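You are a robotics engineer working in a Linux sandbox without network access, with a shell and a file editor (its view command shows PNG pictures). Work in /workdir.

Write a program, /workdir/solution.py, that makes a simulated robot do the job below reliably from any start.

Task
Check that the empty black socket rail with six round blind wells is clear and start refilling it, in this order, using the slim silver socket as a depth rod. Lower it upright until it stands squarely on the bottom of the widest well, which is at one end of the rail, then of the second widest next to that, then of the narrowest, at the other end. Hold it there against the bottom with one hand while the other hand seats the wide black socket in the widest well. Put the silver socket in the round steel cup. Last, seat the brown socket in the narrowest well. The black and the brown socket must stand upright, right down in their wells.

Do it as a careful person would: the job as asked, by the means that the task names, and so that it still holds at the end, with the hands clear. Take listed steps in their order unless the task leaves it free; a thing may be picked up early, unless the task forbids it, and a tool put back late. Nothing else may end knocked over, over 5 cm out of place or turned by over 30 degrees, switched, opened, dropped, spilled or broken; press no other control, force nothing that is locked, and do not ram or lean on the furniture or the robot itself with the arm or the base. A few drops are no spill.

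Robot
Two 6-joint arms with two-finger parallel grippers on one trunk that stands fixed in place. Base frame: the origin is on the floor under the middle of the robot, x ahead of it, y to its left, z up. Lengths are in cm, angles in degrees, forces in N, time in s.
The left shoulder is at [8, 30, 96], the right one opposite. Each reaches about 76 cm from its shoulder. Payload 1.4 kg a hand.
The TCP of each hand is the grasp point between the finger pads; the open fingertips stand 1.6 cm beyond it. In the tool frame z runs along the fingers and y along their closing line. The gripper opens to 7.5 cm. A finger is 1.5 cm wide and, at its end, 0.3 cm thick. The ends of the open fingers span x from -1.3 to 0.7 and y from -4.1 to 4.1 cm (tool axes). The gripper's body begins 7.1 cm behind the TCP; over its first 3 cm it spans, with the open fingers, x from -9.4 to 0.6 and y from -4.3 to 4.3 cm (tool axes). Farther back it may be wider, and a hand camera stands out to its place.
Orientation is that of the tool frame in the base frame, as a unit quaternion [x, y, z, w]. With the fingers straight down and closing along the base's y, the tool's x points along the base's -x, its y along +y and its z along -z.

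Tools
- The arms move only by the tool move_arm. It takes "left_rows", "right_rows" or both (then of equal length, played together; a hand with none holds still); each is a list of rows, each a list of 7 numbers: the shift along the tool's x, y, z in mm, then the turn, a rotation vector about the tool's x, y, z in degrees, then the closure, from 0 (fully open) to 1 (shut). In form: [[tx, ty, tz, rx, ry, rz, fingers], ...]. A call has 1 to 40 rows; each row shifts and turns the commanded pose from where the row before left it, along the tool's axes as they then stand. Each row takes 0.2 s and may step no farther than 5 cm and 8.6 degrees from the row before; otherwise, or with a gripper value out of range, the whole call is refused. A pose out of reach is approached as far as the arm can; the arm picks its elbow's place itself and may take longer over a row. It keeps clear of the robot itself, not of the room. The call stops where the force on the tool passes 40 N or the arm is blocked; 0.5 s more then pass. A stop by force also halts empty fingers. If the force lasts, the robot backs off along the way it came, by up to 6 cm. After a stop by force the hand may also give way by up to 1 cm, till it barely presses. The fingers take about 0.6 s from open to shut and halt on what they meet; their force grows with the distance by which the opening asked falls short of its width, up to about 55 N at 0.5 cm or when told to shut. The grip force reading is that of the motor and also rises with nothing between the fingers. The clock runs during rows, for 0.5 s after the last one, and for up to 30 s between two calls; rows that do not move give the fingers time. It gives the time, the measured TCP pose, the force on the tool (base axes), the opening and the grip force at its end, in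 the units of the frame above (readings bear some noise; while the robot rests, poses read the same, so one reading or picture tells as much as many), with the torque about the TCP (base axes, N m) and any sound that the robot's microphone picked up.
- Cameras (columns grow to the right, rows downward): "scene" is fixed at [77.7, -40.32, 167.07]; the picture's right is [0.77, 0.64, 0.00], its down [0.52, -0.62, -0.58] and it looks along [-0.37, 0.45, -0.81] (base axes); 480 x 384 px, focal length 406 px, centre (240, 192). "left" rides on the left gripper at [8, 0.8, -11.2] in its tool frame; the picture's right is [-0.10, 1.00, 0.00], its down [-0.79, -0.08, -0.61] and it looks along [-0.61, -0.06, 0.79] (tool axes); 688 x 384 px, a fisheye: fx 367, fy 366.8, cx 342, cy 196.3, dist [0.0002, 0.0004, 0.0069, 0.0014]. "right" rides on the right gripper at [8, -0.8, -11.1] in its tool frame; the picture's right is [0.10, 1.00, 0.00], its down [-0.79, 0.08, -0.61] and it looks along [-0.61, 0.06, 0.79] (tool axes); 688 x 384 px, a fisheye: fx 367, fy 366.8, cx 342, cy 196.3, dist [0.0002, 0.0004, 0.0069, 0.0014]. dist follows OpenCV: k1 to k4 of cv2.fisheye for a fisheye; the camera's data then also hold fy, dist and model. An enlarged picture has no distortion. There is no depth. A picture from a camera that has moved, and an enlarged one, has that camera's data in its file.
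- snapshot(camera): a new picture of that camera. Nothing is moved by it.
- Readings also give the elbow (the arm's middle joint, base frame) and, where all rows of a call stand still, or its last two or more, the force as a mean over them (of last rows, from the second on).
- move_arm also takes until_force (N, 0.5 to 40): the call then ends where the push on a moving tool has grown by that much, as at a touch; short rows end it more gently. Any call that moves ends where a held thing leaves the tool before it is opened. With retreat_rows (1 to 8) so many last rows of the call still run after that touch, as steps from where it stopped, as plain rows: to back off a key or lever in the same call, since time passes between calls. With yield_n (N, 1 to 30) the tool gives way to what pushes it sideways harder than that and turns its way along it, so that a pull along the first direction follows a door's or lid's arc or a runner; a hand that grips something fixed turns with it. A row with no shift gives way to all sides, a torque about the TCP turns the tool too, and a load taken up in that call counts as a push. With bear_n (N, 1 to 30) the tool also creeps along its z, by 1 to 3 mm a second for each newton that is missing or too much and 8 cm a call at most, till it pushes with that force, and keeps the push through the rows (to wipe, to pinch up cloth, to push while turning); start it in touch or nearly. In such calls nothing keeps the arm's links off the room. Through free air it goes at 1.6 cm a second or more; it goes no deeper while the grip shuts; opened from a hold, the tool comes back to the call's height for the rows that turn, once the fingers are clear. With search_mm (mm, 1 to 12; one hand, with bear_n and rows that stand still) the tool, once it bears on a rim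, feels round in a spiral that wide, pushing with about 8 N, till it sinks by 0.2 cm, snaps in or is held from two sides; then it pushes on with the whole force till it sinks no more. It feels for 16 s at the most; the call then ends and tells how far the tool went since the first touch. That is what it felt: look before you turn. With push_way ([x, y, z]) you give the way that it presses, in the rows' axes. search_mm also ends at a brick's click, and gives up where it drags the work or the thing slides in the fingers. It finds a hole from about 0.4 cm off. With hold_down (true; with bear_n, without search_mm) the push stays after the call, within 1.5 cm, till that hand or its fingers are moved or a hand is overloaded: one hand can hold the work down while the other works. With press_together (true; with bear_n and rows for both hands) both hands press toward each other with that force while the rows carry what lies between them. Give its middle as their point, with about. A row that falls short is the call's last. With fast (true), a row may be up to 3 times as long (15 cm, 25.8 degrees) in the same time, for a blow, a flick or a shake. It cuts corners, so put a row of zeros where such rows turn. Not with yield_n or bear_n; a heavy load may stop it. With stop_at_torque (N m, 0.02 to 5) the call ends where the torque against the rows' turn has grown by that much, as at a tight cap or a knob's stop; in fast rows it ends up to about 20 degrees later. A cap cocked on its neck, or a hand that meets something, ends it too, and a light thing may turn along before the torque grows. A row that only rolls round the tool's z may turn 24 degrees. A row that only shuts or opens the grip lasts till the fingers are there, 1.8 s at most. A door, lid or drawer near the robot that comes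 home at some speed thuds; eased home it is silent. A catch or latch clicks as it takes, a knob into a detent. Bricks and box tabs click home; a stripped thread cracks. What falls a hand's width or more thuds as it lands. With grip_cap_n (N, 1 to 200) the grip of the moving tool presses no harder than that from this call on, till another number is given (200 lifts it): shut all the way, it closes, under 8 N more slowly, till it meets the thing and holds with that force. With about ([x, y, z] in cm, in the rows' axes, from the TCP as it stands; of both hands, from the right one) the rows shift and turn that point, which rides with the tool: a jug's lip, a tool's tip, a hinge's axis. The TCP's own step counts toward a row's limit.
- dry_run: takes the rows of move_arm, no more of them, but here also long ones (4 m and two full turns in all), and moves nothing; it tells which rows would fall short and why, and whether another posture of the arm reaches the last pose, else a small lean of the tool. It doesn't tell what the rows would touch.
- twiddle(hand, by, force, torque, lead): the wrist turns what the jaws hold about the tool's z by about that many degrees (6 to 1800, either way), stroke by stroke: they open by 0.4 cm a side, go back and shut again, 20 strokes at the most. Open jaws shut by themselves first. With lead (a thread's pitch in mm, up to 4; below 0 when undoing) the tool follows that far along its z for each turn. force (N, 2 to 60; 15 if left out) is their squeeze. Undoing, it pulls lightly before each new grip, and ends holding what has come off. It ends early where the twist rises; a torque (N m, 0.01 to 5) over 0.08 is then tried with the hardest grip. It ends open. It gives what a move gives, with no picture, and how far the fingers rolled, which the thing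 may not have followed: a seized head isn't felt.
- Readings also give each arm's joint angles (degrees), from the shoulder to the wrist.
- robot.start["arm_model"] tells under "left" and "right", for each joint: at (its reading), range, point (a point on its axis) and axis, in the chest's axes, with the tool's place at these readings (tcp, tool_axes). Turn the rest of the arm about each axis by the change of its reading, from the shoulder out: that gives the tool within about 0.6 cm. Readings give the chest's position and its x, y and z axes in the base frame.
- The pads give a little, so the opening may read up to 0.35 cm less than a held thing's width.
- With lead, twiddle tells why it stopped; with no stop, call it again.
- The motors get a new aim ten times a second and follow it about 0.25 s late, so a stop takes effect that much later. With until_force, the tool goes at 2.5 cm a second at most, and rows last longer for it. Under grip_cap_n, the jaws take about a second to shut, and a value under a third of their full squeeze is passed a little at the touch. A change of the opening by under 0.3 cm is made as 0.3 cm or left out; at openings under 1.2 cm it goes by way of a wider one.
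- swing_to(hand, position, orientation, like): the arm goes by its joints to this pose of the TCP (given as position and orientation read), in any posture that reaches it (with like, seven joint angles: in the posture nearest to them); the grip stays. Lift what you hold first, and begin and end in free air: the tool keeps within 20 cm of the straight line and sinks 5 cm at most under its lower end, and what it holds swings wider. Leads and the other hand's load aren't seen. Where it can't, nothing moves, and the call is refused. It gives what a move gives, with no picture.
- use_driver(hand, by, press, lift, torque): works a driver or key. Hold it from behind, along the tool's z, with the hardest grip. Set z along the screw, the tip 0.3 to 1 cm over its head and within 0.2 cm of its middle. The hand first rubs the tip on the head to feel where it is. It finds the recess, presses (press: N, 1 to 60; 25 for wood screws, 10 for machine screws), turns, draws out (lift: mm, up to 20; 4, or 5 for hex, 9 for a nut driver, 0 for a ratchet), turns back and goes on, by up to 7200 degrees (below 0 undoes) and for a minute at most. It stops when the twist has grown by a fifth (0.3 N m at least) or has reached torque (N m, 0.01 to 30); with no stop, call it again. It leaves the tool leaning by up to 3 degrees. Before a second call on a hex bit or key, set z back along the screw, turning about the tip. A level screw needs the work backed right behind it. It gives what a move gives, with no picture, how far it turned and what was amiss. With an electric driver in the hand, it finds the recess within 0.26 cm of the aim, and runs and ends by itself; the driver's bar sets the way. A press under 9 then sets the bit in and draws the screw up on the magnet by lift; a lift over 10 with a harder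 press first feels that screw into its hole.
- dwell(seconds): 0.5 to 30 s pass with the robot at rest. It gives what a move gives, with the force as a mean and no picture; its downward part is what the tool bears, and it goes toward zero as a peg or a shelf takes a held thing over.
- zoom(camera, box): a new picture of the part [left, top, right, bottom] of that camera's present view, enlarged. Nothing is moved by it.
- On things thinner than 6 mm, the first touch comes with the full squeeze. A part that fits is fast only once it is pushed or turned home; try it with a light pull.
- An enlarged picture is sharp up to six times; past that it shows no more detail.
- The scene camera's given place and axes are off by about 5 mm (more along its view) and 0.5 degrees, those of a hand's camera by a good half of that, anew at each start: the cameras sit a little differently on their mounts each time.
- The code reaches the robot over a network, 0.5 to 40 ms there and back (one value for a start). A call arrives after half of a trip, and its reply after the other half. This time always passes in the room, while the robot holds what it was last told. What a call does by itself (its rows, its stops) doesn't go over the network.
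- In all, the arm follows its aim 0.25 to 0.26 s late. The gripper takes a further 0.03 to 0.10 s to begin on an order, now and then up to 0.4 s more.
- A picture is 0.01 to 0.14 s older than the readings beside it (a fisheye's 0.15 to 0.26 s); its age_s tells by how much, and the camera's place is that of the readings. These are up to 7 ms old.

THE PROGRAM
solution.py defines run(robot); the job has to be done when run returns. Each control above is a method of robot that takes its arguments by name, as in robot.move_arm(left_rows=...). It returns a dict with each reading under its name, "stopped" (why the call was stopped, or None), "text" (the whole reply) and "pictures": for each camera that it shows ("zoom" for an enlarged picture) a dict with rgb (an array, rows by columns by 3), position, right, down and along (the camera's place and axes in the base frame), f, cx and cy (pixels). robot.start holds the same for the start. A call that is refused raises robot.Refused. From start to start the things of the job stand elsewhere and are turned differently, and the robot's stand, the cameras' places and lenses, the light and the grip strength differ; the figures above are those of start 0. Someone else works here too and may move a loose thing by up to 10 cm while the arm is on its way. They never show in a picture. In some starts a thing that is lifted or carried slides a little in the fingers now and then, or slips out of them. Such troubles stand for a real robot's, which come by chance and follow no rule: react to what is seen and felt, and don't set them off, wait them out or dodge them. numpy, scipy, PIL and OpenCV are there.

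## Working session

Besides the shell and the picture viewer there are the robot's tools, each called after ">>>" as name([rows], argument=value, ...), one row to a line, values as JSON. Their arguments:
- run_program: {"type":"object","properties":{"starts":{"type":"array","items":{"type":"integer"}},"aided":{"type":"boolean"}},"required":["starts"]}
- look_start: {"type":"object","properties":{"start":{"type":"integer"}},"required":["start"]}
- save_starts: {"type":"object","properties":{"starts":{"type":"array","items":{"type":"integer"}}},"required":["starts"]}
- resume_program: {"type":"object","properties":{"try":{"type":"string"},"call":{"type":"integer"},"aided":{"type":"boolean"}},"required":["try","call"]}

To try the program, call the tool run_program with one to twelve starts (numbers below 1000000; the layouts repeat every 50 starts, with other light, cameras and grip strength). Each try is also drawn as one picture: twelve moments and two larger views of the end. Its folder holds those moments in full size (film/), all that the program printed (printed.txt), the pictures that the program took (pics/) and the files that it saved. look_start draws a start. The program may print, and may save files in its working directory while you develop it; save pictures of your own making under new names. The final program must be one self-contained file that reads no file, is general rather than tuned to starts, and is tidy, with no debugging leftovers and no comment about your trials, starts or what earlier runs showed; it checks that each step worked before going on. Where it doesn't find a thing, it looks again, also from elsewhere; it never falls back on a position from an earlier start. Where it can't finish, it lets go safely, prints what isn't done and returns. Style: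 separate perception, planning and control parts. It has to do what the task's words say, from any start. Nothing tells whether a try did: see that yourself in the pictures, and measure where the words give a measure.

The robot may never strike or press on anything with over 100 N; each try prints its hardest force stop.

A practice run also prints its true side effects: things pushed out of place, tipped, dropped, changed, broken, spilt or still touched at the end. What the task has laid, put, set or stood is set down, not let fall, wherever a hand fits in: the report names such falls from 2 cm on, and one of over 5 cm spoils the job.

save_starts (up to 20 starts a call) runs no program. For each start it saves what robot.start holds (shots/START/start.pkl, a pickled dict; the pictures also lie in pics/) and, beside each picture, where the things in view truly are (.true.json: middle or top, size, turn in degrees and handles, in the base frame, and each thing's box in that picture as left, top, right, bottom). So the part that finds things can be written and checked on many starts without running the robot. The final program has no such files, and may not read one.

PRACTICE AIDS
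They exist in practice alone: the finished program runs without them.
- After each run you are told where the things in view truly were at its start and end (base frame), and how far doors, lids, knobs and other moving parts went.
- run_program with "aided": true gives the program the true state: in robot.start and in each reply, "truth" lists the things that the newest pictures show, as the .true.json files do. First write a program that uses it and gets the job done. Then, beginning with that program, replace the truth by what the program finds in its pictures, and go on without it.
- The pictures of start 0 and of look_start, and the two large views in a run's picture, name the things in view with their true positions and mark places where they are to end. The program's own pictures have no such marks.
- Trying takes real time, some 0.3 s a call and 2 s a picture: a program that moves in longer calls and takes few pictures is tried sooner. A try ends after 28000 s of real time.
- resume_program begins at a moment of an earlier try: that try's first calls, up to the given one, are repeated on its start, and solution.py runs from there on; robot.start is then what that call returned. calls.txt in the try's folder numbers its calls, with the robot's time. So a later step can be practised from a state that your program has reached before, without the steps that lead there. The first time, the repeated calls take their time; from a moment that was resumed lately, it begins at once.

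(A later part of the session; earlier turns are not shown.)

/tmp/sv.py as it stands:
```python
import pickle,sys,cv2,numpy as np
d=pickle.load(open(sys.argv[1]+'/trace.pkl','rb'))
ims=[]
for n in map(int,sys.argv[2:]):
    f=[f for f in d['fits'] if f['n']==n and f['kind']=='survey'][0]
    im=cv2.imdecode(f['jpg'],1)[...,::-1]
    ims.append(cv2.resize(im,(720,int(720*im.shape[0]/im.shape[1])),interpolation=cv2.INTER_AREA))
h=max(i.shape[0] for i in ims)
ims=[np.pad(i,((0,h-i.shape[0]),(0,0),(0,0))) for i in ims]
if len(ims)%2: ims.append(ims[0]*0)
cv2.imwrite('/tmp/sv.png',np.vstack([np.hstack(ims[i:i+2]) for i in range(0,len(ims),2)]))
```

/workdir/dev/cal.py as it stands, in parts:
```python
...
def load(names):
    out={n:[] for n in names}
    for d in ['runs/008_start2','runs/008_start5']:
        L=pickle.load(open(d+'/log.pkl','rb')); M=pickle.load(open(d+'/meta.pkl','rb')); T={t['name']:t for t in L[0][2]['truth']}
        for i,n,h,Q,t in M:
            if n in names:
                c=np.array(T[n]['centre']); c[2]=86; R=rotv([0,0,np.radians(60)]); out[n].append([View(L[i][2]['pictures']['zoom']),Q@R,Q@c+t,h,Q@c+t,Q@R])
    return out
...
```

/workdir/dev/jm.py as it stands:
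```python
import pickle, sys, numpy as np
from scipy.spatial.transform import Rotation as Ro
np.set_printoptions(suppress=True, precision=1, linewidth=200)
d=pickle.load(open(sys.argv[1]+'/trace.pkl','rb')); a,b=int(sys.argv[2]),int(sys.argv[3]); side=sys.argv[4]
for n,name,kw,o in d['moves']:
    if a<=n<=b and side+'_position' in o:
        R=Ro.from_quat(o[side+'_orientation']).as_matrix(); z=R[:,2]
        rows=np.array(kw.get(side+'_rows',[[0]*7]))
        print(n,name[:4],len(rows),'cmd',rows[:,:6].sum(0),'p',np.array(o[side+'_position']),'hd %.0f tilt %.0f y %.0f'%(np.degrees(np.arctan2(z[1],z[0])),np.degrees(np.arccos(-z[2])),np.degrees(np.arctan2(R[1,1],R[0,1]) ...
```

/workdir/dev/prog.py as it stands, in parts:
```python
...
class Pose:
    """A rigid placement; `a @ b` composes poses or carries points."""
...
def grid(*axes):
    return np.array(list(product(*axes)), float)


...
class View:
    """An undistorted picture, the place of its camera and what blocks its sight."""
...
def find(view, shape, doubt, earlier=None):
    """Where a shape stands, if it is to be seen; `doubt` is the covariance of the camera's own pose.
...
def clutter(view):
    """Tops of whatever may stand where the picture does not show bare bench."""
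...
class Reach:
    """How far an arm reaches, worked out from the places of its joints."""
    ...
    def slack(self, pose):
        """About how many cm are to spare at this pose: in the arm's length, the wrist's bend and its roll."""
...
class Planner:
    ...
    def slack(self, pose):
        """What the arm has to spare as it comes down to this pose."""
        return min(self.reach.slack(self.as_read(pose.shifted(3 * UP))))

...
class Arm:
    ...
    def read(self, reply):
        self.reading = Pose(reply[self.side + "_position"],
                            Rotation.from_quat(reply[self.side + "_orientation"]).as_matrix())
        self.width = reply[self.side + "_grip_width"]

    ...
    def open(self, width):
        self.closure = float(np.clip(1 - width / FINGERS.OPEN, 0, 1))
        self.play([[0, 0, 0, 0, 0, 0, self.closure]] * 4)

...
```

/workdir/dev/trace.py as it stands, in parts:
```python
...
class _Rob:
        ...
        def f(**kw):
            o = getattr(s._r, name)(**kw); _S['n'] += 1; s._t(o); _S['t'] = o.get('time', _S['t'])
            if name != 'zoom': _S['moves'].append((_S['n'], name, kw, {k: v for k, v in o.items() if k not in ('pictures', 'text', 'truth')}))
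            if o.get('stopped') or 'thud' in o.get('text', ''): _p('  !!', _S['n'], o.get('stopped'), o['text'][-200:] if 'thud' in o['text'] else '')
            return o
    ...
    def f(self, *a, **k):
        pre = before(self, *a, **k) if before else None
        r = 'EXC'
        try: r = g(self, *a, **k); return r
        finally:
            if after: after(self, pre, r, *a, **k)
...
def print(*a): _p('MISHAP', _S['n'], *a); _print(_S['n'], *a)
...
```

```bash
cd /workdir; cat > dev/t_slack.py <<'E'
import pickle,sys,glob,numpy as np
exec(open('dev/prog.py').read())
np.set_printoptions(suppress=True, precision=1, linewidth=200)
st=pickle.load(open(glob.glob('shots/*/start.pkl')[0],'rb'))
print(st['arm_model']['left']['range'], st['arm_model']['right']['range'])
R={s:Reach(st,s) for s in ('left','right')}
rows=[]
for r in sorted(glob.glob('runs/03[23]*')):
    d=pickle.load(open(r+'/trace.pkl','rb'))
    for n,name,kw,o in d['moves']:
        for s in R:
            if s+'_rows' in kw:
                P=Pose(o[s+'_position'],Rotation.from_quat(o[s+'_orientation']).as_matrix()); J=o[s+'_joint angles']
                sl=R[s].slack(P); short=any('out of reach' in k for k in o)
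                rows.append([*sl,*J[3:],short,P.p[2]])
                if short: print(r[5:],n,s[0],P.p,'slack',np.array(sl),'J',np.array(J[3:]),[v for k,v in o.items() if 'out of reach' in k])
a=np.array(rows); e=a[:,1]*4-(R['left'].most_bend*0+88-5-a[:,4]); print('bend err',np.percentile(e,[0,1,10,50,90,99,100]))
e=a[:,2]*4-(R['left'].most_roll-5-abs(a[:,6])); print('roll err',np.percentile(e,[0,1,10,50,90,99,100]))
E
python3 dev/t_slack.py | cut -c1-220 | awk 'NR==1 || NR%2==0 || /err/' | head -50
```

```text
[[-148.0, 173.0], [-88.0, 118.0], [0.0, 0.0], [2.0, 175.0], [-88.0, 88.0], [2.0, 178.0], [-118.0, 118.0]] [[-148.0, 173.0], [-88.0, 118.0], [0.0, 0.0], [2.0, 175.0], [-88.0, 88.0], [2.0, 178.0], [-118.0, 118.0]]
032_start205 43 l [44.  -0.8 92.5] slack [ 0.1 -0.7 27.6] J [22.7 85.7 99.9  2.5] ['row 3 (row 3: joint 4 at its end (1 is at the shoulder); short by 0.7 cm and 1.0 degrees)']
032_start205 53 l [42.3  1.1 93.8] slack [ 0.5 -1.  27.7] J [ 30.9  86.7 100.4   2. ] ['row 2 (row 2: joint 4 at its end (1 is at the shoulder); short by 1.0 cm and 0.0 degrees)']
032_start205 55 l [42.3  1.1 94.4] slack [ 0.6 -1.  27.8] J [ 30.8  86.9 100.4   1.8] ['row 1 (row 1: joint 4 at its end (1 is at the shoulder); short by 0.5 cm and 0.0 degrees)']
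032_start211 280 l [43.4 17.4 91.4] slack [ 3.  -1.1 26.7] J [53.  87.5 66.2 -6.1] ['row 3 (row 3: joint 4 at its end (1 is at the shoulder); short by 0.3 cm and 3.0 degrees)']
032_start211 282 l [42.8 17.5 90.8] slack [ 3.3 -1.1 26.6] J [55.1 87.2 64.9 -6.8] ['row 4 (row 4: joint 4 at its end (1 is at the shoulder); short by 0.2 cm and 3.0 degrees)']
032_start211 284 l [42.4 17.6 90.7] slack [ 3.5 -1.  26.4] J [56.2 87.2 64.1 -7.2] ['row 2 (row 2: joint 4 at its end (1 is at the shoulder); short by 0.3 cm and 3.0 degrees)']
032_start211 286 l [42.3 17.6 90.5] slack [ 3.6 -1.  26.4] J [56.9 86.9 63.7 -7.4] ['row 2 (row 2: joint 4 at its end (1 is at the shoulder); short by 0.3 cm and 3.0 degrees)']
032_start211 288 l [42.  17.6 90.2] slack [ 3.7 -1.  26.3] J [57.9 86.8 63.  -7.6] ['row 3 (row 3: joint 4 at its end (1 is at the shoulder); short by 0.4 cm and 3.0 degrees)']
032_start211 295 l [41.6 17.6 90.5] slack [ 3.8 -1.2 26.4] J [57.8 87.9 62.7 -7.6] ['row 1 (row 1: joint 4 at its end (1 is at the shoulder); short by 1.3 cm and 0.0 degrees)']
032_start211 298 l [41.6 17.5 91.3] slack [ 3.9 -1.2 26.4] J [58.4 87.8 62.5 -7.5] ['row 1 (row 1: joint 4 at its end (1 is at the shoulder); short by 1.6 cm and 0.0 degrees)']
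032_start211 300 l [41.5 17.6 91.8] slack [ 4.  -1.2 26.4] J [59.  87.8 62.5 -7.4] ['row 1 (row 1: joint 4 at its end (1 is at the shoulder); short by 1.2 cm and 0.0 degrees)']
032_start211 302 l [41.4 17.6 92.3] slack [ 4.  -1.2 26.5] J [59.1 87.9 62.5 -7.1] ['row 1 (row 1: joint 4 at its end (1 is at the shoulder); short by 1.3 cm and 0.0 degrees)']
032_start218 121 l [45.5  1.2 97.3] slack [2.4 0.4 6. ] J [48.4 81.4 59.9 89.1] ['row 1 (row 1: joint 4 at its end (1 is at the shoulder); short by 0.7 cm and 3.0 degrees)']
032_start218 123 l [45.   1.1 96.8] slack [2.5 0.4 5.9] J [49.5 81.6 59.6 89.2] ['row 1 (row 1: joint 4 at its end (1 is at the shoulder); short by 0.5 cm and 2.0 degrees)']
032_start218 206 r [ 42.8 -10.4  93. ] slack [ 2.  -1.1 27.5] J [46.3 87.5 68.5 -3.2] ['row 2 (row 2: joint 4 at its end (1 is at the shoulder); short by 0.2 cm and 3.0 degrees)']
032_start218 208 r [ 42.5 -10.5  92.7] slack [ 2.2 -1.1 27.4] J [47.3 87.4 67.9 -3.5] ['row 2 (row 2: joint 4 at its end (1 is at the shoulder); short by 0.2 cm and 3.0 degrees)']
032_start218 211 r [ 42.2 -10.6  92. ] slack [ 2.4 -1.1 27.3] J [48.9 87.  66.7 -3.9] ['row 1 (row 1: joint 4 at its end (1 is at the shoulder); short by 0.4 cm and 1.0 degrees)']
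032_start218 213 r [ 42.2 -10.7  91.6] slack [ 2.3 -1.1 27.2] J [48.4 87.5 66.2 -4.2] ['row 1 (row 1: joint 4 at its end (1 is at the shoulder); short by 0.4 cm and 1.0 degrees)']
032_start218 220 r [ 42.  -10.7  91.4] slack [ 2.4 -1.2 27.2] J [48.7 87.6 65.8 -4.4] ['row 1 (row 1: joint 4 at its end (1 is at the shoulder); short by 1.0 cm and 0.0 degrees)']
032_start218 222 r [ 41.7 -10.7  91.7] slack [ 2.5 -1.2 27.2] J [49.3 87.9 65.8 -4.1] ['row 1 (row 1: joint 4 at its end (1 is at the shoulder); short by 1.4 cm and 0.0 degrees)']
032_start218 225 r [ 41.6 -10.7  92.5] slack [ 2.6 -1.1 27.3] J [50.1 87.6 65.7 -3.9] ['row 1 (row 1: joint 4 at its end (1 is at the shoulder); short by 1.1 cm and 0.0 degrees)']
032_start218 227 r [ 41.4 -10.8  93.1] slack [ 2.7 -1.1 27.3] J [51.3 87.3 65.7 -3.8] ['row 1 (row 1: joint 4 at its end (1 is at the shoulder); short by 0.8 cm and 0.0 degrees)']
032_start218 229 r [ 41.2 -10.9  93.3] slack [ 2.7 -1.2 27.3] J [51.2 87.9 65.7 -3.7] ['row 1 (row 1: joint 4 at its end (1 is at the shoulder); short by 1.5 cm and 0.0 degrees)']
032_start218 231 r [ 41.2 -10.8  93.8] slack [ 2.7 -1.2 27.4] J [51.3 87.9 65.7 -3.3] ['row 1 (row 1: joint 4 at its end (1 is at the shoulder); short by 1.2 cm and 1.0 degrees)']
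032_start223 42 l [45.5  1.2 94.2] slack [ 0.4  0.1 28. ] J [28.3 82.4 80.  -0.9] ['row 2 (row 2: joint 4 at its end (1 is at the shoulder); short by 0.8 cm and 2.0 degrees)']
032_start223 65 l [50.5  4.2 95.8] slack [1.2 0.9 7.7] J [ 37.4  80.1  45.3 -82.4] ['row 26 (row 26: joint 4 at its end (1 is at the shoulder); short by 0.6 cm and 2.0 degrees)']
032_start223 67 l [50.4  3.8 95.9] slack [1.  0.6 7.5] J [ 37.   80.2  45.4 -82.8] ['row 1 (row 1: joint 4 at its end (1 is at the shoulder); short by 0.9 cm and 2.0 degrees)']
032_start223 82 l [51.4  4.5 95.9] slack [1.  0.8 7.2] J [ 36.4  79.6  41.5 -84.1] ['row 1 (row 1: joint 4 at its end (1 is at the shoulder); short by 0.3 cm and 1.0 degrees)']
032_start223 127 r [45.  -9.1 92.6] slack [ 1.2 -1.2 26.2] J [38.6 87.8 57.8 -8.2] ['row 2 (row 2: joint 4 at its end (1 is at the shoulder); short by 0.2 cm and 3.0 degrees)']
032_start223 130 r [44.8 -9.1 91.8] slack [ 1.3 -1.1 25.9] J [39.7 87.5 55.9 -9.2] ['row 1 (row 1: joint 4 at its end (1 is at the shoulder); short by 0.8 cm and 2.0 degrees)']
032_start223 132 r [44.8 -9.1 91.5] slack [ 1.4 -1.  26. ] J [40.5 87.  55.6 -9.1] ['row 1 (row 1: joint 4 at its end (1 is at the shoulder); short by 0.6 cm and 2.0 degrees)']
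032_start223 139 r [44.5 -9.2 91.3] slack [ 1.3 -1.3 25.9] J [40.3 87.9 55.  -9.3] ['row 1 (row 1: joint 4 at its end (1 is at the shoulder); short by 1.0 cm and 0.0 degrees)']
032_start223 141 r [44.4 -9.2 92.7] slack [ 1.5 -1.2 26. ] J [41.5 87.6 55.  -8.8] ['row 1 (row 1: joint 4 at its end (1 is at the shoulder); short by 0.8 cm and 0.0 degrees)']
032_start223 144 r [43.9 -9.2 93.8] slack [ 1.7 -1.2 26.1] J [43.2 87.8 55.  -8.4] ['row 1 (row 1: joint 4 at its end (1 is at the shoulder); short by 1.0 cm and 1.0 degrees)']
032_start223 187 l [45.4 24.3 91.2] slack [ 3.7  0.  26.4] J [57.4 82.8 65.4 -7.3] ['row 4 (row 4: joint 4 at its end (1 is at the shoulder); short by 0.2 cm and 3.0 degrees)']
032_start223 189 l [44.9 24.2 90.8] slack [ 3.9  0.  26.4] J [58.7 82.9 65.  -7.3] ['row 2 (row 2: joint 4 at its end (1 is at the shoulder); short by 0.5 cm and 3.0 degrees)']
032_start223 191 l [44.6 24.2 90.6] slack [ 4.1  0.  26.3] J [59.6 82.9 64.  -7.8] ['row 3 (row 3: joint 4 at its end (1 is at the shoulder); short by 0.3 cm and 3.0 degrees)']
032_start223 193 l [44.2 24.2 90.3] slack [ 4.2  0.  26.3] J [60.5 82.9 63.8 -7.8] ['row 3 (row 3: joint 4 at its end (1 is at the shoulder); short by 0.4 cm and 3.0 degrees)']
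032_start223 200 l [44.  24.  90.1] slack [ 4.3  0.  26.3] J [61.  82.9 62.9 -7.8] ['row 1 (row 1: joint 4 at its end (1 is at the shoulder); short by 1.5 cm and 0.0 degrees)']
032_start223 202 l [43.9 23.9 90.2] slack [ 4.4  0.  26.3] J [61.2 83.  62.6 -7.8] ['row 1 (row 1: joint 4 at its end (1 is at the shoulder); short by 1.5 cm and 0.0 degrees)']
032_start223 205 l [43.9 23.8 90.5] slack [ 4.4 -0.  26.4] J [61.3 83.1 62.6 -7.6] ['row 1 (row 1: joint 4 at its end (1 is at the shoulder); short by 1.4 cm and 0.0 degrees)']
032_start223 207 l [43.6 23.8 91.2] slack [ 4.5 -0.  26.4] J [62.1 83.2 62.6 -7.2] ['row 1 (row 1: joint 4 at its end (1 is at the shoulder); short by 1.5 cm and 0.0 degrees)']
032_start223 209 l [43.6 23.8 91.6] slack [ 4.6 -0.1 26.5] J [62.3 83.2 62.4 -6.9] ['row 1 (row 1: joint 4 at its end (1 is at the shoulder); short by 1.4 cm and 0.0 degrees)']
032_start228 61 l [ 42.7 -11.7  98.3] slack [-0.   0.9 13.5] J [ 16.3  78.1 131.5  59. ] ["row 22 (row 22: the arm can't take that pose from this posture; short by 0.6 cm and 0.0 degrees)"]
032_start228 106 r [ 50.2 -20.1  92.7] slack [ 1.9  0.9 27.3] J [45.4 79.4 65.4 -3.9] ['row 2 (row 2: joint 4 at its end (1 is at the shoulder); short by 0.5 cm and 3.0 degrees)']
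032_start228 113 r [ 49.9 -20.   92.8] slack [ 2.   0.9 27.3] J [45.9 79.6 64.7 -3.9] ['row 1 (row 1: joint 4 at its end (1 is at the shoulder); short by 1.5 cm and 0.0 degrees)']
032_start228 115 r [ 49.3 -20.   93.3] slack [ 2.2  0.7 27.3] J [47.5 80.  64.7 -3.7] ['row 1 (row 1: joint 4 at its end (1 is at the shoulder); short by 1.2 cm and 0.0 degrees)']
032_start228 118 r [ 49.2 -20.   93.9] slack [ 2.3  0.7 27.4] J [47.9 80.1 64.7 -3.5] ['row 1 (row 1: joint 4 at its end (1 is at the shoulder); short by 0.9 cm and 0.0 degrees)']
032_start228 120 r [ 48.8 -20.   94.4] slack [ 2.4  0.6 27.4] J [48.7 80.4 64.7 -3.3] ['row 1 (row 1: joint 4 at its end (1 is at the shoulder); short by 1.8 cm and 1.0 degrees)']
```

```bash
cd /workdir; sed -n 96,186p runs/033_start223/trace.txt | grep -v " find " | cut -c1-190 | head -40; python3 dev/jm.py runs/033_start223 296 312 right | cut -c1-200
```

```text
  plan brown socket [ 49.35 -10.05  87.15] (inf, None)
  shunt (array([ 49.81, -12.03,  88.31]), array([46.88, -5.24, 88.31]), 'turn 6 tilt 20')
  249 sight r brown  sc 0.58 sh 1.00 ppc  35 tipz 96.56 d [0.58 0.49 0.21] [-0.2 -0.1 -1.2] err [0.47 0.73 0.45] [ 1.1 -2.1  0.8] 
  252 sight r brown  sc 0.58 sh 1.00 ppc  67 tipz 92.54 d [-0.11  0.17 -0.07] [-0.2 -0.1  0. ] err [0.36 0.9  0.38] [ 1.3 -2.1  0.8] 
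  255 sight r brown  sc 0.53 sh 1.00 ppc  84 tipz 89.67 d [-0.1   0.08 -0.05] [-0.1 -0.   0.1] err [0.27 0.98 0.33] [ 1.3 -2.1  0.6] 
  257 sight r brown  sc 0.52 sh 1.00 ppc 100 tipz 88.04 d [ 0.07  0.03 -0.01] [ 0.   0.  -0.1] err [0.34 1.01 0.32] [ 1.4 -2.1  0.7] 
  260 sight r brown  sc 0.58 sh 1.00 ppc 106 tipz 87.34 d [-0.   -0.01  0.  ] [-0. -0. -0.] err [0.34 1.   0.33] [ 1.4 -2.1  0.8] 
  261 sight r brown  sc 0.57 sh 1.00 ppc 114 tipz 87.34 d [-0.01 -0.    0.  ] [-0. -0. -0.] err [0.33 0.99 0.33] [ 1.4 -2.1  0.8] 
  265 grip  r brown  sc 0.61/0.61 mer 0.47/0.47 sh 0.77 w 3.91 foot [0.15 1.98 1.35] d [-0.04 -0.06  0.04] 0.1 lean 90.0 true 90 est-true [0.59 0.35 0.08]
266 END pick right t=493.7 brown socket [ 49.6 -12.5  89. ] 90 rel [-17.53   5.35   1.  ] silver [-6.11 15.99  0.  ] 0 
  266 ramp [3. 3.]
  278 sink r 11 calls load [-0.33 -0.23 -0.99] miss [-0.05  0.02  0.01] 0.8
281 END let_down right t=511.2 brown socket [47.1 -5.8 87.1] 90 rel [-12.97  10.87  -0.9 ] silver [-6.11 15.99  0.  ] 0 
  plan brown socket [46.76 -3.92 87.15] cost 2.26 tilt 36 slant 76 bite 2.9
  plan brown socket [46.76 -3.92 87.15] cost 2.26 tilt 36 slant 76 bite 2.9
  297 sight r brown  sc 0.58 sh 1.00 ppc  35 tipz 95.85 d [ 0.3  -0.94 -0.4 ] [ 1.1  0.3 -2.5] err [ 0.64  0.05 -0.07] [-0.1 -1.1  2.8] 
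  plan brown socket [46.76 -3.92 87.15] cost 2.26 tilt 36 slant 76 bite 2.9
  301 sight r brown  sc 0.62 sh 1.00 ppc  76 tipz 92.38 d [-0.39  0.16  0.05] [0.5 0.1 0.7] err [ 0.25  0.21 -0.02] [ 0.3 -0.6  2.2] 
  304 sight r brown  sc 0.71 sh 1.00 ppc  92 tipz 89.35 d [-0.17 -0.   -0.23] [-1.1 -0.3  0.1] err [ 0.08  0.21 -0.25] [ 0.4 -1.7  2.1] 
  309 settle r 5 calls False [-0.04 -0.12 -1.39] 1.1
  310 sight r brown  sc 0.71 sh 1.00 ppc  99 tipz 89.58 d [ 0.09 -0.15  0.25] [-0.2 -0.1 -0.5] err [ 0.17  0.06 -0.01] [ 0.1 -1.9  2.5] 
  !! 312 stopped in row 3 (right hand): the force on the tool passed its limit at 41 N (the readings are from after the stop); the commanded pose is now the measured one 
  312 settle r 2 calls EXC [ 0.81  0.18 -2.71] 6.3
312 END pick right t=573.1 silver socket [46.1  2.7 88.5] 0 rel [-6.11 15.99  0.  ] silver [-6.11 15.99  0.  ] 0 EXC
MISHAP 312 recover: the right arm stopped: stopped in row 3 (right hand): the force on the tool passed its limit at 41 N (the readings are from after the stop); the commanded pose is now the
  plan brown socket [46.37 -4.09 87.15] cost 2.29 tilt 36 slant 78 bite 2.9
  plan brown socket [46.37 -4.09 87.15] cost 2.29 tilt 36 slant 78 bite 2.9
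  332 sight r brown  sc 0.56 sh 1.00 ppc  34 tipz 96.91 d [ 0.17 -0.64  0.42] [3.3 0.9 0.5] err [ 0.28 -0.61  0.41] [0.3 2.3 1.1] 
  plan brown socket [46.37 -4.09 87.15] cost 2.29 tilt 36 slant 78 bite 2.9
  336 sight r brown  sc 0.58 sh 1.00 ppc  72 tipz 91.34 d [-0.42  0.59 -0.44] [-1.7 -0.5  0.6] err [-0.15 -0.02 -0.03] [0.6 0.5 0.6] 
  339 sight r brown  sc 0.67 sh 1.00 ppc  93 tipz 89.74 d [-0.01 -0.04 -0.17] [-0.9 -0.3 -0.2] err [-0.16 -0.06 -0.19] [ 0.6 -0.5  0.8] 
  344 settle r 5 calls False [-0.36 -0.13 -1.3 ] 1.1
  345 sight r brown  sc 0.66 sh 1.00 ppc  98 tipz 89.35 d [ 0.06 -0.06  0.11] [-0.9 -0.3 -0.4] err [-0.09 -0.12 -0.08] [ 0.3 -1.4  1. ] 
  !! 347 stopped in row 3 (right hand): the arm was blocked (hand on something outside); the commanded pose is now the measured one 
  347 settle r 2 calls EXC [ 0.03  0.01 -2.57] 4.1
347 END pick right t=660.4 silver socket [46.1  2.7 88.5] 0 rel [-6.11 15.99  0.  ] silver [-6.11 15.99  0.  ] 0 EXC
MISHAP 347 recover: the right arm stopped: stopped in row 3 (right hand): the arm was blocked (hand on something outside); the commanded pose is now the measured one
  plan brown socket [46.78 -3.78 87.15] cost 2.25 tilt 36 slant 74 bite 2.9
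  plan brown socket [46.78 -3.78 87.15] cost 2.25 tilt 36 slant 74 bite 2.9
  367 sight r brown  sc 0.59 sh 1.00 ppc  35 tipz 96.89 d [ 0.63 -0.08  0.39] [ 1.9  0.4 -3.8] err [ 0.58 -0.15  0.34] [-2.1  1.1  3.6] 
296 move 26 cmd [-13.8 277.4 138.7 -11.8  50.2  79.2] p [46.3 -5.4 96.8] hd 102 tilt 38 y 14 J [14.5 40.7  0.  66.4 70.5 51.7 90.2] F [-1.1  0.2  0.2] 
298 move 4 cmd [0. 0. 0. 0. 0. 0.] p [46.3 -5.3 96.8] hd 101 tilt 38 y 14 J [14.5 40.7  0.  66.4 70.4 51.6 90.3] F [-0.9  0.   2. ] 
299 move 4 cmd [-32.7   0.8  21.3   2.4  -1.3  -1.9] p [46.6 -6.1 93.4] hd 106 tilt 37 y 17 J [13.8 45.8  0.  65.1 70.7 52.6 85.6] F [-3.8 -0.3 -0.3] 
300 move 3 cmd [-3.2  0.6 -2.5 -0.1 -0.1 -0.1] p [46.7 -6.4 93.3] hd 106 tilt 37 y 17 J [13.3 45.9  0.  64.9 70.9 52.6 85. ] F [-6.4  0.2 -1. ] 
302 move 4 cmd [-24.    2.9  11.   -0.7  -0.9   0.5] p [47.7 -7.4 91.4] hd 104 tilt 37 y 17 J [12.  47.7  0.  65.7 68.1 53.4 84. ] F [-0.4  0.3  1.9] 
303 move 3 cmd [-1.8 -2.9  2.4  0.1  0.   0.2] p [47.3 -7.5 90.5] hd 105 tilt 36 y 16 J [12.  47.6  0.  67.8 66.8 53.6 84.4] F [ 1.4 -0.1  1.1] 
305 move 3 cmd [-9.   2.1 11.  -0.4  1.3 -0.1] p [47.5 -7.6 90.7] hd 104 tilt 38 y 16 J [11.6 47.6  0.  68.3 66.1 52.2 84.2] F [ 6.2 -0.1  8.1] 
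306 move 3 cmd [-9.3  1.1 12.5  0.1 -0.1 -0.2] p [47.6 -7.6 90.7] hd 104 tilt 38 y 16 J [11.4 47.5  0.  68.7 65.5 51.8 84.7] F [ 3.9  0.9 13.5] 
307 move 3 cmd [-9.4 -0.1 12.8  0.5 -0.6 -0.5] p [47.6 -7.5 90.6] hd 104 tilt 38 y 16 J [11.5 47.6  0.  68.6 65.4 51.8 84.7] F [-1.7 -0.3 17.3] 
308 move 3 cmd [-9.3 -0.5 12.   0.4 -0.5 -0.5] p [47.6 -7.5 90.6] hd 104 tilt 38 y 15 J [11.6 47.9  0.  68.3 65.6 51.8 85.1] F [-6.7 -1.3 21.8] 
309 move 3 cmd [-8.8 -1.2 11.6  0.3 -0.5 -0.9] p [47.6 -7.4 90.5] hd 104 tilt 38 y 15 J [11.6 48.   0.  68.1 65.7 51.9 85.2] F [-2.9 -1.9 26. ] 
311 move 4 cmd [-13.6  -1.9  20.1   0.4  -0.2  -1.4] p [47.6 -7.4 90.1] hd 105 tilt 39 y 15 J [11.6 48.8  0.  67.9 65.8 51.6 85. ] F [-6.7 -2.6 33.1] 
312 move 4 cmd [-10.9  -1.8  16.8  -0.1  -0.7  -1.7] p [46.7 -7.6 90.8] hd 109 tilt 40 y 14 J [11.4 48.4  0.  67.7 69.8 50.7 86.6] F [-0.2  0.3  3.2] stopped in row 3 (right hand): the force on the to
```

```bash
cd /workdir; python3 /tmp/sv.py runs/033_start223 $(python3 - <<'E'
import pickle
d=pickle.load(open('/workdir/runs/033_start223/trace.pkl','rb'))
print(*[f['n'] for f in d['fits'] if f['kind']=='survey' and 290<f['n']<330][:2])
E
); python3 - <<'E'
import cv2
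im=cv2.imread('/tmp/sv.png'); cv2.imwrite('/tmp/sv.png',cv2.resize(im[150:576,150:1300],None,fx=1.2,fy=1.2))
E
```

```text
(no output)
```

View /tmp/sv.png

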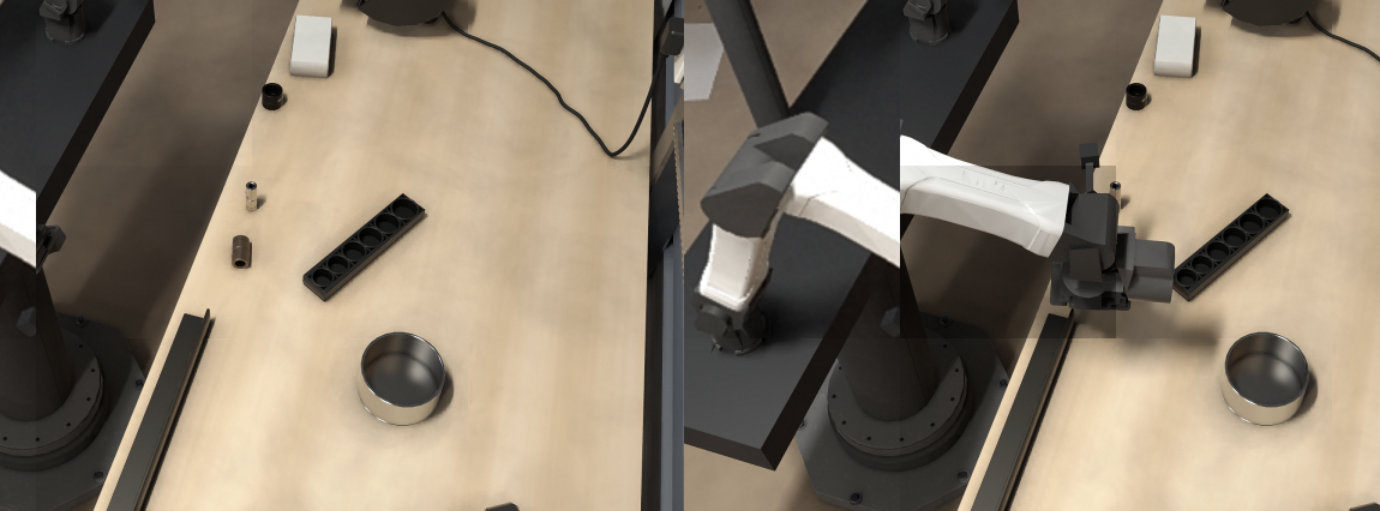

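```bash
cd /workdir; python3 - <<'E'
import glob,re,numpy as np,pickle
for f in sorted(glob.glob('runs/02[4-9]*/trace.txt')+glob.glob('runs/03[01]*/trace.txt')):
    L=open(f).read().split('\n')
    for i,l in enumerate(L):
        m=re.match(r' *(\d+) settle (\w) (\d+) calls (\w+) \[(.*)\] ([\d.]+)',l)
        if m and m[4]!='True':
            v=np.array(m[5].split(),float)
            if np.linalg.norm(v)>0.7: print(f[5:-10],l, '|', L[i+1][:40])
d=pickle.load(open('runs/033_start223/trace.pkl','rb'))
print(d['fits'][-1]['truth']['angle iron'])
E
```

```text
024_start132   219 settle l 5 calls False [-0.21 -0.03 -1.22] 0.6 |   220 grip  l black  sc 0.78/0.78 mer 0.
024_start132   226 settle l 5 calls False [ 0.16 -0.09  0.82] 0.9 |   227 grip  l black  sc 0.53/0.55 mer 0.
025_start102   304 settle r 1 calls EXC [ 2.19  2.19 -0.87] 3.0 | 304 END seat right t=377.0 brown socket 
025_start116   278 settle r 5 calls False [-0.23 -0.14 -1.16] 0.6 |   279 sight r brown  sc 0.66 sh 1.00 ppc
025_start120   408 settle l 1 calls EXC [ 5.79 -3.19 -1.3 ] 5.4 | 408 END seat left t=575.5 black socket [
026_start107   204 settle l 1 calls EXC [ 11.36 -12.81  -0.52] 12.5 | 204 END seat left t=249.7 black socket [
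026_start127   199 settle l 2 calls EXC [-0.5   0.04 -0.78] 0.9 | 199 END pick left t=238.6 black socket [
027_start136   311 settle r 5 calls False [0.09 0.06 1.  ] 0.9 |   312 grip  r brown  sc 0.74/0.75 mer 0.
030_start105    81 settle l 5 calls False [ 0.29 -0.08  0.8 ] 0.9 |    82 grip  l silver sc 0.74/0.76 mer 0.
030_start177   216 settle r 5 calls False [0.08 0.06 0.9 ] 0.8 |   217 grip  r silver sc 0.78/0.78 mer 0.
030_start178   208 settle l 1 calls EXC [ 3.4   0.38 -1.41] 3.5 | 208 END seat left t=242.8 black socket [
030_start178   297 settle l 5 calls False [ 2.01 -0.69  0.95] 2.2 |   298 sight l black  sc 0.68 sh 1.00 ppc
030_start178   301 settle l 3 calls EXC [-0.95 -0.29 -3.86] 3.2 | 301 END pick left t=384.9 silver socket 
030_start178   329 settle l 3 calls EXC [-8.37  1.5   5.89] 109.0 | MISHAP 329 Mishap: the left hand can't g
030_start178   345 settle l 3 calls EXC [-5.53  1.69  4.66] 81.4 | MISHAP 345 Mishap: the left hand can't g
030_start178   409 settle l 5 calls False [-0.19 -0.17 -0.66] 1.4 |   410 sight l black  sc 0.78 sh 1.00 ppc
030_start179   225 settle l 5 calls False [ 0.27 -0.09  1.37] 1.7 |   226 grip  l black  sc 0.60/0.60 mer 0.
030_start182   225 settle l 5 calls False [-0.1   0.13 -0.76] 0.3 |   226 grip  l black  sc 0.81/0.81 mer 0.
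031_start178   235 settle l 5 calls False [ 0.19 -0.06  0.68] 0.5 |   236 grip  l black  sc 0.64/0.64 mer 0.
031_start178   259 settle l 4 calls EXC [ 0.93 -0.42  2.97] 4.7 | MISHAP 259 Mishap: the left hand can't g
031_start178   263 settle l 3 calls EXC [ 1.36 -0.55  2.76] 3.2 | MISHAP 263 Mishap: the left hand can't g
031_start178   342 settle r 5 calls False [0.19 0.03 0.82] 0.7 |   343 grip  r brown  sc 0.55/0.55 mer 0.
{'name': 'angle iron', 'centre': [44.5, -36.2, 87.5], 'size': [39.5, 3.6, 3.0], 'yaw': -90.0, 'tilt': 0, 'foot_top_z': [86.0, 89.0]}
```

```bash
cd /workdir; grep -vE " find (socket rail|steel)| sight .*sc 0.[5-9]| ramp| mount" runs/033_start237/trace.txt | sed -n '/TOPPLED brown/,/RESULT brown/p' | cut -c1-175 | grep -v "find [bs][li]" | head -50; echo; grep -vE " find (socket rail|steel)| sight .*sc 0.[5-9]| ramp| mount" runs/033_start234/trace.txt | sed -n '/TOPPLED black/,/RESULT black/p' | cut -c1-175 | grep -v "find [bs][ri]" | head -40
```

```text
TOPPLED brown socket {'name': 'wrench socket', 'centre': [52.2, -12.7, 87.1], 'size': [2.3, 2.2, 4.0], 'yaw': 111.0, 'tilt': 90, 'foot_top_z': [85.5, 88.7]}
  244 find brown socket None true [ 52.2 -12.7  87.1] 90 111.0 sc 0.41 sh 1.00 next 0.35
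  248 find brown socket (array([ 53.57, -12.06,  87.15]), array([-0.92, -0.39, -0.  ])) true [ 52.2 -12.7  87.1] 90 111.0 sc 0.72 sh 1.00 next 0.61
  plan brown socket [ 55.41 -11.28  87.15] (inf, None)
  shunt (array([ 53.28, -12.19,  88.31]), array([47.96, -9.72, 88.31]), 'turn 78 tilt 20')
  267 grip  r brown  sc 0.75/0.77 mer 0.45/0.47 sh 0.61 w 2.18 foot [-1.69  0.01  1.86] d [ 0.08  0.11 -0.03] 1.1 lean 89.6 true 90 est-true [-0.23  0.23  0.11]
268 END pick right t=453.0 brown socket [ 52.2 -12.7  89.3] 90 rel [-13.9   -1.33   1.3 ] silver [ 0.06 10.89  0.  ] 0 
  280 sink r 11 calls load [-0.18 -0.14 -0.99] miss [ 0.12 -0.04  0.37] 0.2
283 END let_down right t=475.7 brown socket [ 46.4 -10.9  87.1] 90 rel [-15.24   4.6   -0.9 ] silver [ 0.06 10.89  0.  ] 0 
  300 find brown socket None true [ 46.4 -10.9  87.1] 90 -173.0 sc 0.41 sh 1.00 next 0.39
  303 find brown socket (array([47.79, -9.53, 87.15]), array([ 0.18, -0.98,  0.  ])) true [ 46.4 -10.9  87.1] 90 -173.0 sc 0.71 sh 1.00 next 0.66
  plan brown socket [47.42 -7.56 87.15] cost 2.72 tilt 36 slant 76 bite 2.9
  plan brown socket [47.42 -7.56 87.15] cost 2.72 tilt 36 slant 76 bite 2.9
  plan brown socket [47.42 -7.56 87.15] cost 2.72 tilt 36 slant 76 bite 2.9
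  327 grip  r brown  sc 0.76/0.76 mer 0.58/0.58 sh 0.77 w 2.16 foot [ 2.48 -0.02  2.88] d [0.1  0.1  0.02] 0.4 lean 90.2 true 90 est-true [0.12 0.85 0.18]
328 END pick right t=576.0 brown socket [ 46.5 -10.8  89. ] 90 rel [-15.1    4.56   1.  ] silver [ 0.06 10.89  0.  ] 0 
  !! 329 stopped in row 5 (right hand): the held thing left the tool; the commanded pose is now the measured one 
  329 settle r 1 calls EXC [-0.17 -0.01 -0.3 ] 0.4
MISHAP 329 recover: the right arm stopped: stopped in row 5 (right hand): the held thing left the tool; the commanded pose is now the measured one
  346 find brown socket None true [ 49.1 -14.7  87.1] 90 -135.0 sc 0.41 sh 1.00 next 0.35
  349 find brown socket (array([ 52.17, -12.12,  87.15]), array([ 0.72, -0.69,  0.  ])) true [ 49.1 -14.7  87.1] 90 -135.0 sc 0.71 sh 0.94 next 0.66
  plan brown socket [ 50.73 -10.73  87.15] (inf, None)
  shunt (array([ 51.95, -12.35,  88.31]), array([50.34, -9.  , 88.31]), 'turn 36 tilt 20')
  368 grip  r brown  sc 0.71/0.71 mer 0.52/0.53 sh 0.74 w 3.94 foot [0.07 2.01 1.14] d [-0.03  0.06  0.11] 1.6 lean 91.2 true 90 est-true [ 2.24  1.31 -0.  ]
369 END pick right t=671.2 brown socket [ 49.  -14.7  88.9] 90 rel [-17.23   0.44   0.9 ] silver [ 0.06 10.89  0.  ] 0 
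  391 sink r 21 calls load [-0.38 -0.26 -1.  ] miss [-0.01 -0.04  0.1 ] 0.3
394 END let_down right t=701.5 brown socket [ 47.8 -11.4  87.1] 90 rel [-14.97   3.13  -0.9 ] silver [ 0.06 10.89  0.  ] 0 
  411 find brown socket None true [ 47.8 -11.4  87.1] 90 -170.0 sc 0.40 sh 1.00 next 0.37
  414 find brown socket (array([51.63, -7.69, 87.15]), array([ 0.19, -0.98, -0.  ])) true [ 47.8 -11.4  87.1] 90 -170.0 sc 0.71 sh 1.00 next 0.67
  plan brown socket [51.25 -5.72 87.15] cost 12.06 tilt 36 slant 78 bite 2.9
  shunt (array([50.95, -7.82, 88.13]), array([ 49.22, -10.74,  88.13]), 'turn 2 tilt 40')
  434 grip  r brown  sc 0.78/0.78 mer 0.56/0.56 sh 0.73 w 3.94 foot [-0.    1.96  1.06] d [-0.07 -0.15  0.02] 0.6 lean 90.0 true 90 est-true [3.43 1.75 0.23]
435 END pick right t=798.4 brown socket [ 48.2 -11.4  89.5] 90 rel [-14.77   2.79   1.5 ] silver [ 0.06 10.89  0.  ] 0 
  459 sink r 22 calls load [-0.66 -0.25 -1.03] miss [-0.39 -0.15 -0.02] 1.4
462 END let_down right t=829.4 brown socket [ 46.5 -13.8  87.1] 90 rel [-17.7    3.06  -0.9 ] silver [ 0.06 10.89  0.  ] 0 
  479 find brown socket None true [ 46.5 -13.8  87.1] 90 -173.0 sc 0.40 sh 1.00 next 0.36
  482 find brown socket (array([51.68, -9.67, 87.15]), array([ 0.17, -0.98, -0.  ])) true [ 46.5 -13.8  87.1] 90 -173.0 sc 0.70 sh 1.00 next 0.65
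  plan brown socket [51.33 -7.7  87.15] cost 2.59 tilt 36 slant 78 bite 2.9
  plan brown socket [51.33 -7.7  87.15] cost 2.59 tilt 36 slant 78 bite 2.9
  plan brown socket [51.33 -7.7  87.15] cost 2.57 tilt 36 slant 78 bite 2.9
489 END pick right t=911.3 silver socket [48.6  5.5 88.5] 0 rel [ 0.06 10.89  0.  ] silver [ 0.06 10.89  0.  ] 0 EXC
MISHAP 489 recover: the brown socket is not where it was
  505 find brown socket None true [ 46.5 -13.8  87.1] 90 -173.0 sc 0.42 sh 1.00 next 0.34
  508 find brown socket (array([ 50.65, -10.63,  87.15]), array([ 0.23, -0.97, -0.  ])) true [ 46.5 -13.8  87.1] 90 -173.0 sc 0.68 sh 1.00 next 0.63
  plan brown socket [50.19 -8.68 87.15] cost 2.52 tilt 33 slant 81 bite 2.9
  plan brown socket [50.19 -8.68 87.15] cost 2.52 tilt 33 slant 81 bite 2.9
  plan brown socket [50.19 -8.68 87.15] cost 2.49 tilt 33 slant 81 bite 2.9
  530 grip  r brown  sc 0.75/0.75 mer 0.54/0.54 sh 0.73 w 2.18 foot [ 2.36 -0.01  2.61] d [ 0.07 -0.13 -0.01] 0.8 lean 90.9 true 90 est-true [3.36 1.4  0.22]
531 END pick right t=1006.4 brown socket [ 46.5 -13.9  88.9] 90 rel [-17.79   3.01   0.9 ] silver [ 0.06 10.89  0.  ] 0 
  535 grip  r brown  sc 0.88/0.88 mer 0.63/0.65 sh 0.73 w 2.18 foot [ 2.37 -0.    2.6 ] d [ 0.01  0.   -0.02] 0.0 lean 7.4 true 13 est-true [4.06 1.53 1.84]

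TOPPLED black socket {'name': 'impact socket', 'centre': [44.6, 22.6, 87.5], 'size': [3.2, 3.0, 3.0], 'yaw': -55.0, 'tilt': 90, 'foot_top_z': [86.0, 89.0]}
  285 find black socket None true [44.6 22.6 87.5] 90 -55.0 sc 0.28 sh 1.00 next 0.25
  288 find black socket (array([46.03, 22.68, 87.59]), array([-0.82, -0.57,  0.  ])) true [44.6 22.6 87.5] 90 -55.0 sc 0.67 sh 1.00 next 0.67
  plan black socket [47.27 23.53 87.59] (inf, None)
  shunt (array([45.97, 22.77, 88.79]), array([50.89, 18.67, 88.79]), 'turn 26 tilt 10')
  303 settle l 5 calls True [-0.07  0.04 -0.16] 0.3
  312 grip  l black  sc 0.80/0.80 mer 0.62/0.63 sh 0.79 w 2.94 foot [0.36 1.49 1.17] d [ 0.11 -0.1  -0.18] 0.3 lean 89.8 true 89 est-true [0.08 0.12 0.25]
313 END pick left t=554.0 black socket [44.6 22.5 89.8] 89 rel [12.79 22.85  2.3 ] silver [-0.11 21.18 -1.8 ] 90 
  322 sink l 8 calls load [-0.37  0.08 -0.87] miss [ 0.    0.02 -0.15] 0.2
325 END let_down left t=568.9 black socket [49.4 18.9 87.5] 90 rel [12.07 16.9   0.  ] silver [-0.11 21.18 -1.8 ] 90 
  341 find black socket (array([50.65, 18.79, 87.59]), array([-0.51, -0.86,  0.  ])) true [49.4 18.9 87.5] 90 -30.0 sc 0.80 sh 1.00 next 0.78
  plan black socket [51.41 20.09 87.59] (inf, None)
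  shunt (array([50.55, 18.85, 88.79]), array([51.2 , 19.26, 88.79]), 'turn 2 tilt 10')
  358 settle l 4 calls True [0.03 0.08 0.22] 0.4
  364 grip  l black  sc 0.76/0.76 mer 0.56/0.59 sh 0.78 w 2.94 foot [0.28 1.48 0.76] d [ 0.2  -0.09 -0.24] 1.3 lean 90.4 true 90 est-true [-0.17  0.01  0.3 ]
365 END pick left t=632.6 black socket [49.4 18.7 89.9] 90 rel [11.89 16.8   2.4 ] silver [-0.11 21.18 -1.8 ] 90 
  374 sink l 8 calls load [-0.38  0.08 -0.99] miss [-0.    0.   -0.15] 0.5
377 END let_down left t=645.7 black socket [50.  18.7 87.5] 90 rel [12.19 16.28  0.  ] silver [-0.11 21.18 -1.8 ] 90 
  395 find black socket (array([51.2 , 18.55, 87.59]), array([-0.48, -0.88,  0.  ])) true [50.  18.7 87.5] 90 -28.0 sc 0.83 sh 1.00 next 0.81
  plan black socket [51.92 19.87 87.59] cost 5.78 tilt 27 slant 76 bite 1.5
  plan black socket [51.92 19.87 87.59] cost 5.78 tilt 27 slant 76 bite 1.5
  plan black socket [51.92 19.87 87.59] cost 5.78 tilt 27 slant 76 bite 1.5
  410 settle l 4 calls True [-0.03  0.04 -0.06] 0.2
  419 grip  l black  sc 0.64/0.64 mer 0.42/0.43 sh 0.67 w 3.11 foot [1.87 0.01 1.79] d [ 0.1  -0.   -0.08] 1.0 lean 89.3 true 89 est-true [ 0.04 -0.12  0.2 ]
420 END pick left t=713.8 black socket [49.9 18.6 89.7] 89 rel [12.06 16.31  2.2 ] silver [-0.11 21.18 -1.8 ] 90 
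  424 grip  l black  sc 0.78/0.78 mer 0.51/0.52 sh 0.66 w 3.11 foot [1.86 0.03 1.8 ] d [-0.01  0.02  0.01] 0.1 lean 13.2 true 15 est-true [ 0.28 -0.02  0.28]
  426 grip  l black  sc 0.77/0.77 mer 0.51/0.51 sh 0.66 w 3.11 foot [1.86 0.03 1.8 ] d [-0. -0.  0.] 0.0 lean 9.7 true 12 est-true [ 0.16 -0.07  0.3 ]
  438 sink l 12 calls load [-0.62  0.1  -0.95] miss [-0.32  0.01 -0.45] 1.2
444 END stand left t=746.9 black socket [54.  19.9 87.5] 0 rel [15.23 13.41  0.  ] silver [-0.11 21.18 -1.8 ] 90 
  458 find black socket (array([55.25, 19.92, 87.5 ]), array([ 0., -0.,  1.])) true [54.  19.9 87.5] 0 77.0 sc 0.85 sh 1.00 next 0.63
RESULT black socket [54.  19.9 87.5] 0
```

```bash
cd /workdir; cat > /tmp/cl.py <<'E'
import pickle,sys,cv2,numpy as np
exec(open('dev/prog.py').read())
np.set_printoptions(suppress=True, precision=1, linewidth=200)
def mk(f): return View(dict(rgb=cv2.imdecode(f['jpg'],1),f=f['f'],cx=f['c'][0],cy=f['c'][1]),Pose(*f['cam']))
d=pickle.load(open('runs/033_start223/trace.pkl','rb'))
v=mk([f for f in d['fits'] if f['kind']=='survey'][0]); c=clutter(v)
for y in range(-8,-26,-1): print(y,''.join('#' if ((abs(c[:,0]-x)<.1)&(abs(c[:,1]-y)<.1)).any() else '.' for x in range(38,60)))
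o=[m for m in d['moves'] if m[0]==309][0][3]
P=Pose(o['right_position'],Rotation.from_quat(o['right_orientation']).as_matrix())
print(P@grid((-9.4,),(-4.3,4.3),(-7.1,-10.1)))
for n in range(305,312):
    for m in d['moves']:
        if m[0]==n: print(n,m[3]['right_ft_force'],m[3]['right_torque'])
E
python3 /tmp/cl.py
```

```text
-8 ###.......##.........#
-9 ###.......###.........
-10 ###........##.........
-11 ###........#..........
-12 ##....................
-13 ##....................
-14 ##....................
-15 ##....................
-16 ##....................
-17 ##...###..............
-18 ##...###..............
-19 ##...###..............
-20 ##...###..............
-21 ##...###..............
-22 ###..###..............
-23 ###..###..............
-24 ####.###..............
-25 ####.###..............
[[ 46.6 -19.9  90.2]
 [ 47.1 -21.7  92.6]
 [ 54.9 -17.6  90.4]
 [ 55.4 -19.4  92.7]]
305 [6.2, -0.1, 8.1] [-1.0, 0.07, 0.03]
306 [3.9, 0.9, 13.5] [-1.59, 0.13, 0.03]
307 [-1.7, -0.3, 17.3] [-1.99, 0.11, -0.02]
308 [-6.7, -1.3, 21.8] [-2.52, 0.04, -0.17]
309 [-2.9, -1.9, 26.0] [-3.13, 0.15, -0.18]
311 [-6.7, -2.6, 33.1] [-3.88, 0.11, -0.31]
```

```bash
cd /workdir; python3 - <<'E'
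import glob,pickle,numpy as np
np.set_printoptions(suppress=True, precision=1, linewidth=200)
J5=[]
for r in sorted(glob.glob('runs/02[6-9]*')+glob.glob('runs/03[01]*')):
    d=pickle.load(open(r+'/trace.pkl','rb')); out=[]
    for n,name,kw,o in d['moves']:
        for s in ('left','right'):
            if s+'_rows' in kw:
                J5.append(o[s+'_joint angles'][4])
                k=[v for k,v in o.items() if 'out of reach' in k]
                if k: out.append(f"{n}{s[0]} {np.array(o[s+'_position'])} J4 {o[s+'_joint angles'][3]} J5 {o[s+'_joint angles'][4]} {k[0][k[0].find(': ')+2:][:22]}")
    if out: print(r[5:],len(out),out[:3])
print(np.percentile(J5,[50,90,99,99.9]))
E
```

```text
030_start178 17 ['290l [54.5  7.9 92.5] J4 21.9 J5 88.0 joint 4 at its end (1 ', '293l [54.1  7.9 90.7] J4 21.6 J5 88.7 joint 4 at its end (1 ', '295l [54.5  7.8 90.1] J4 25.6 J5 84.7 joint 4 at its end (1 ']
031_start178 3 ['257l [62.6  7.1 95.3] J4 16.5 J5 59.1 the arm is stretched; ', "262l [61.2  7.7 96.2] J4 17.2 J5 62.9 the arm can't take tha", "265l [61.   7.7 92.9] J4 19.0 J5 62.4 the arm can't take tha"]
[27.4 50.8 65.7 87.6]
```

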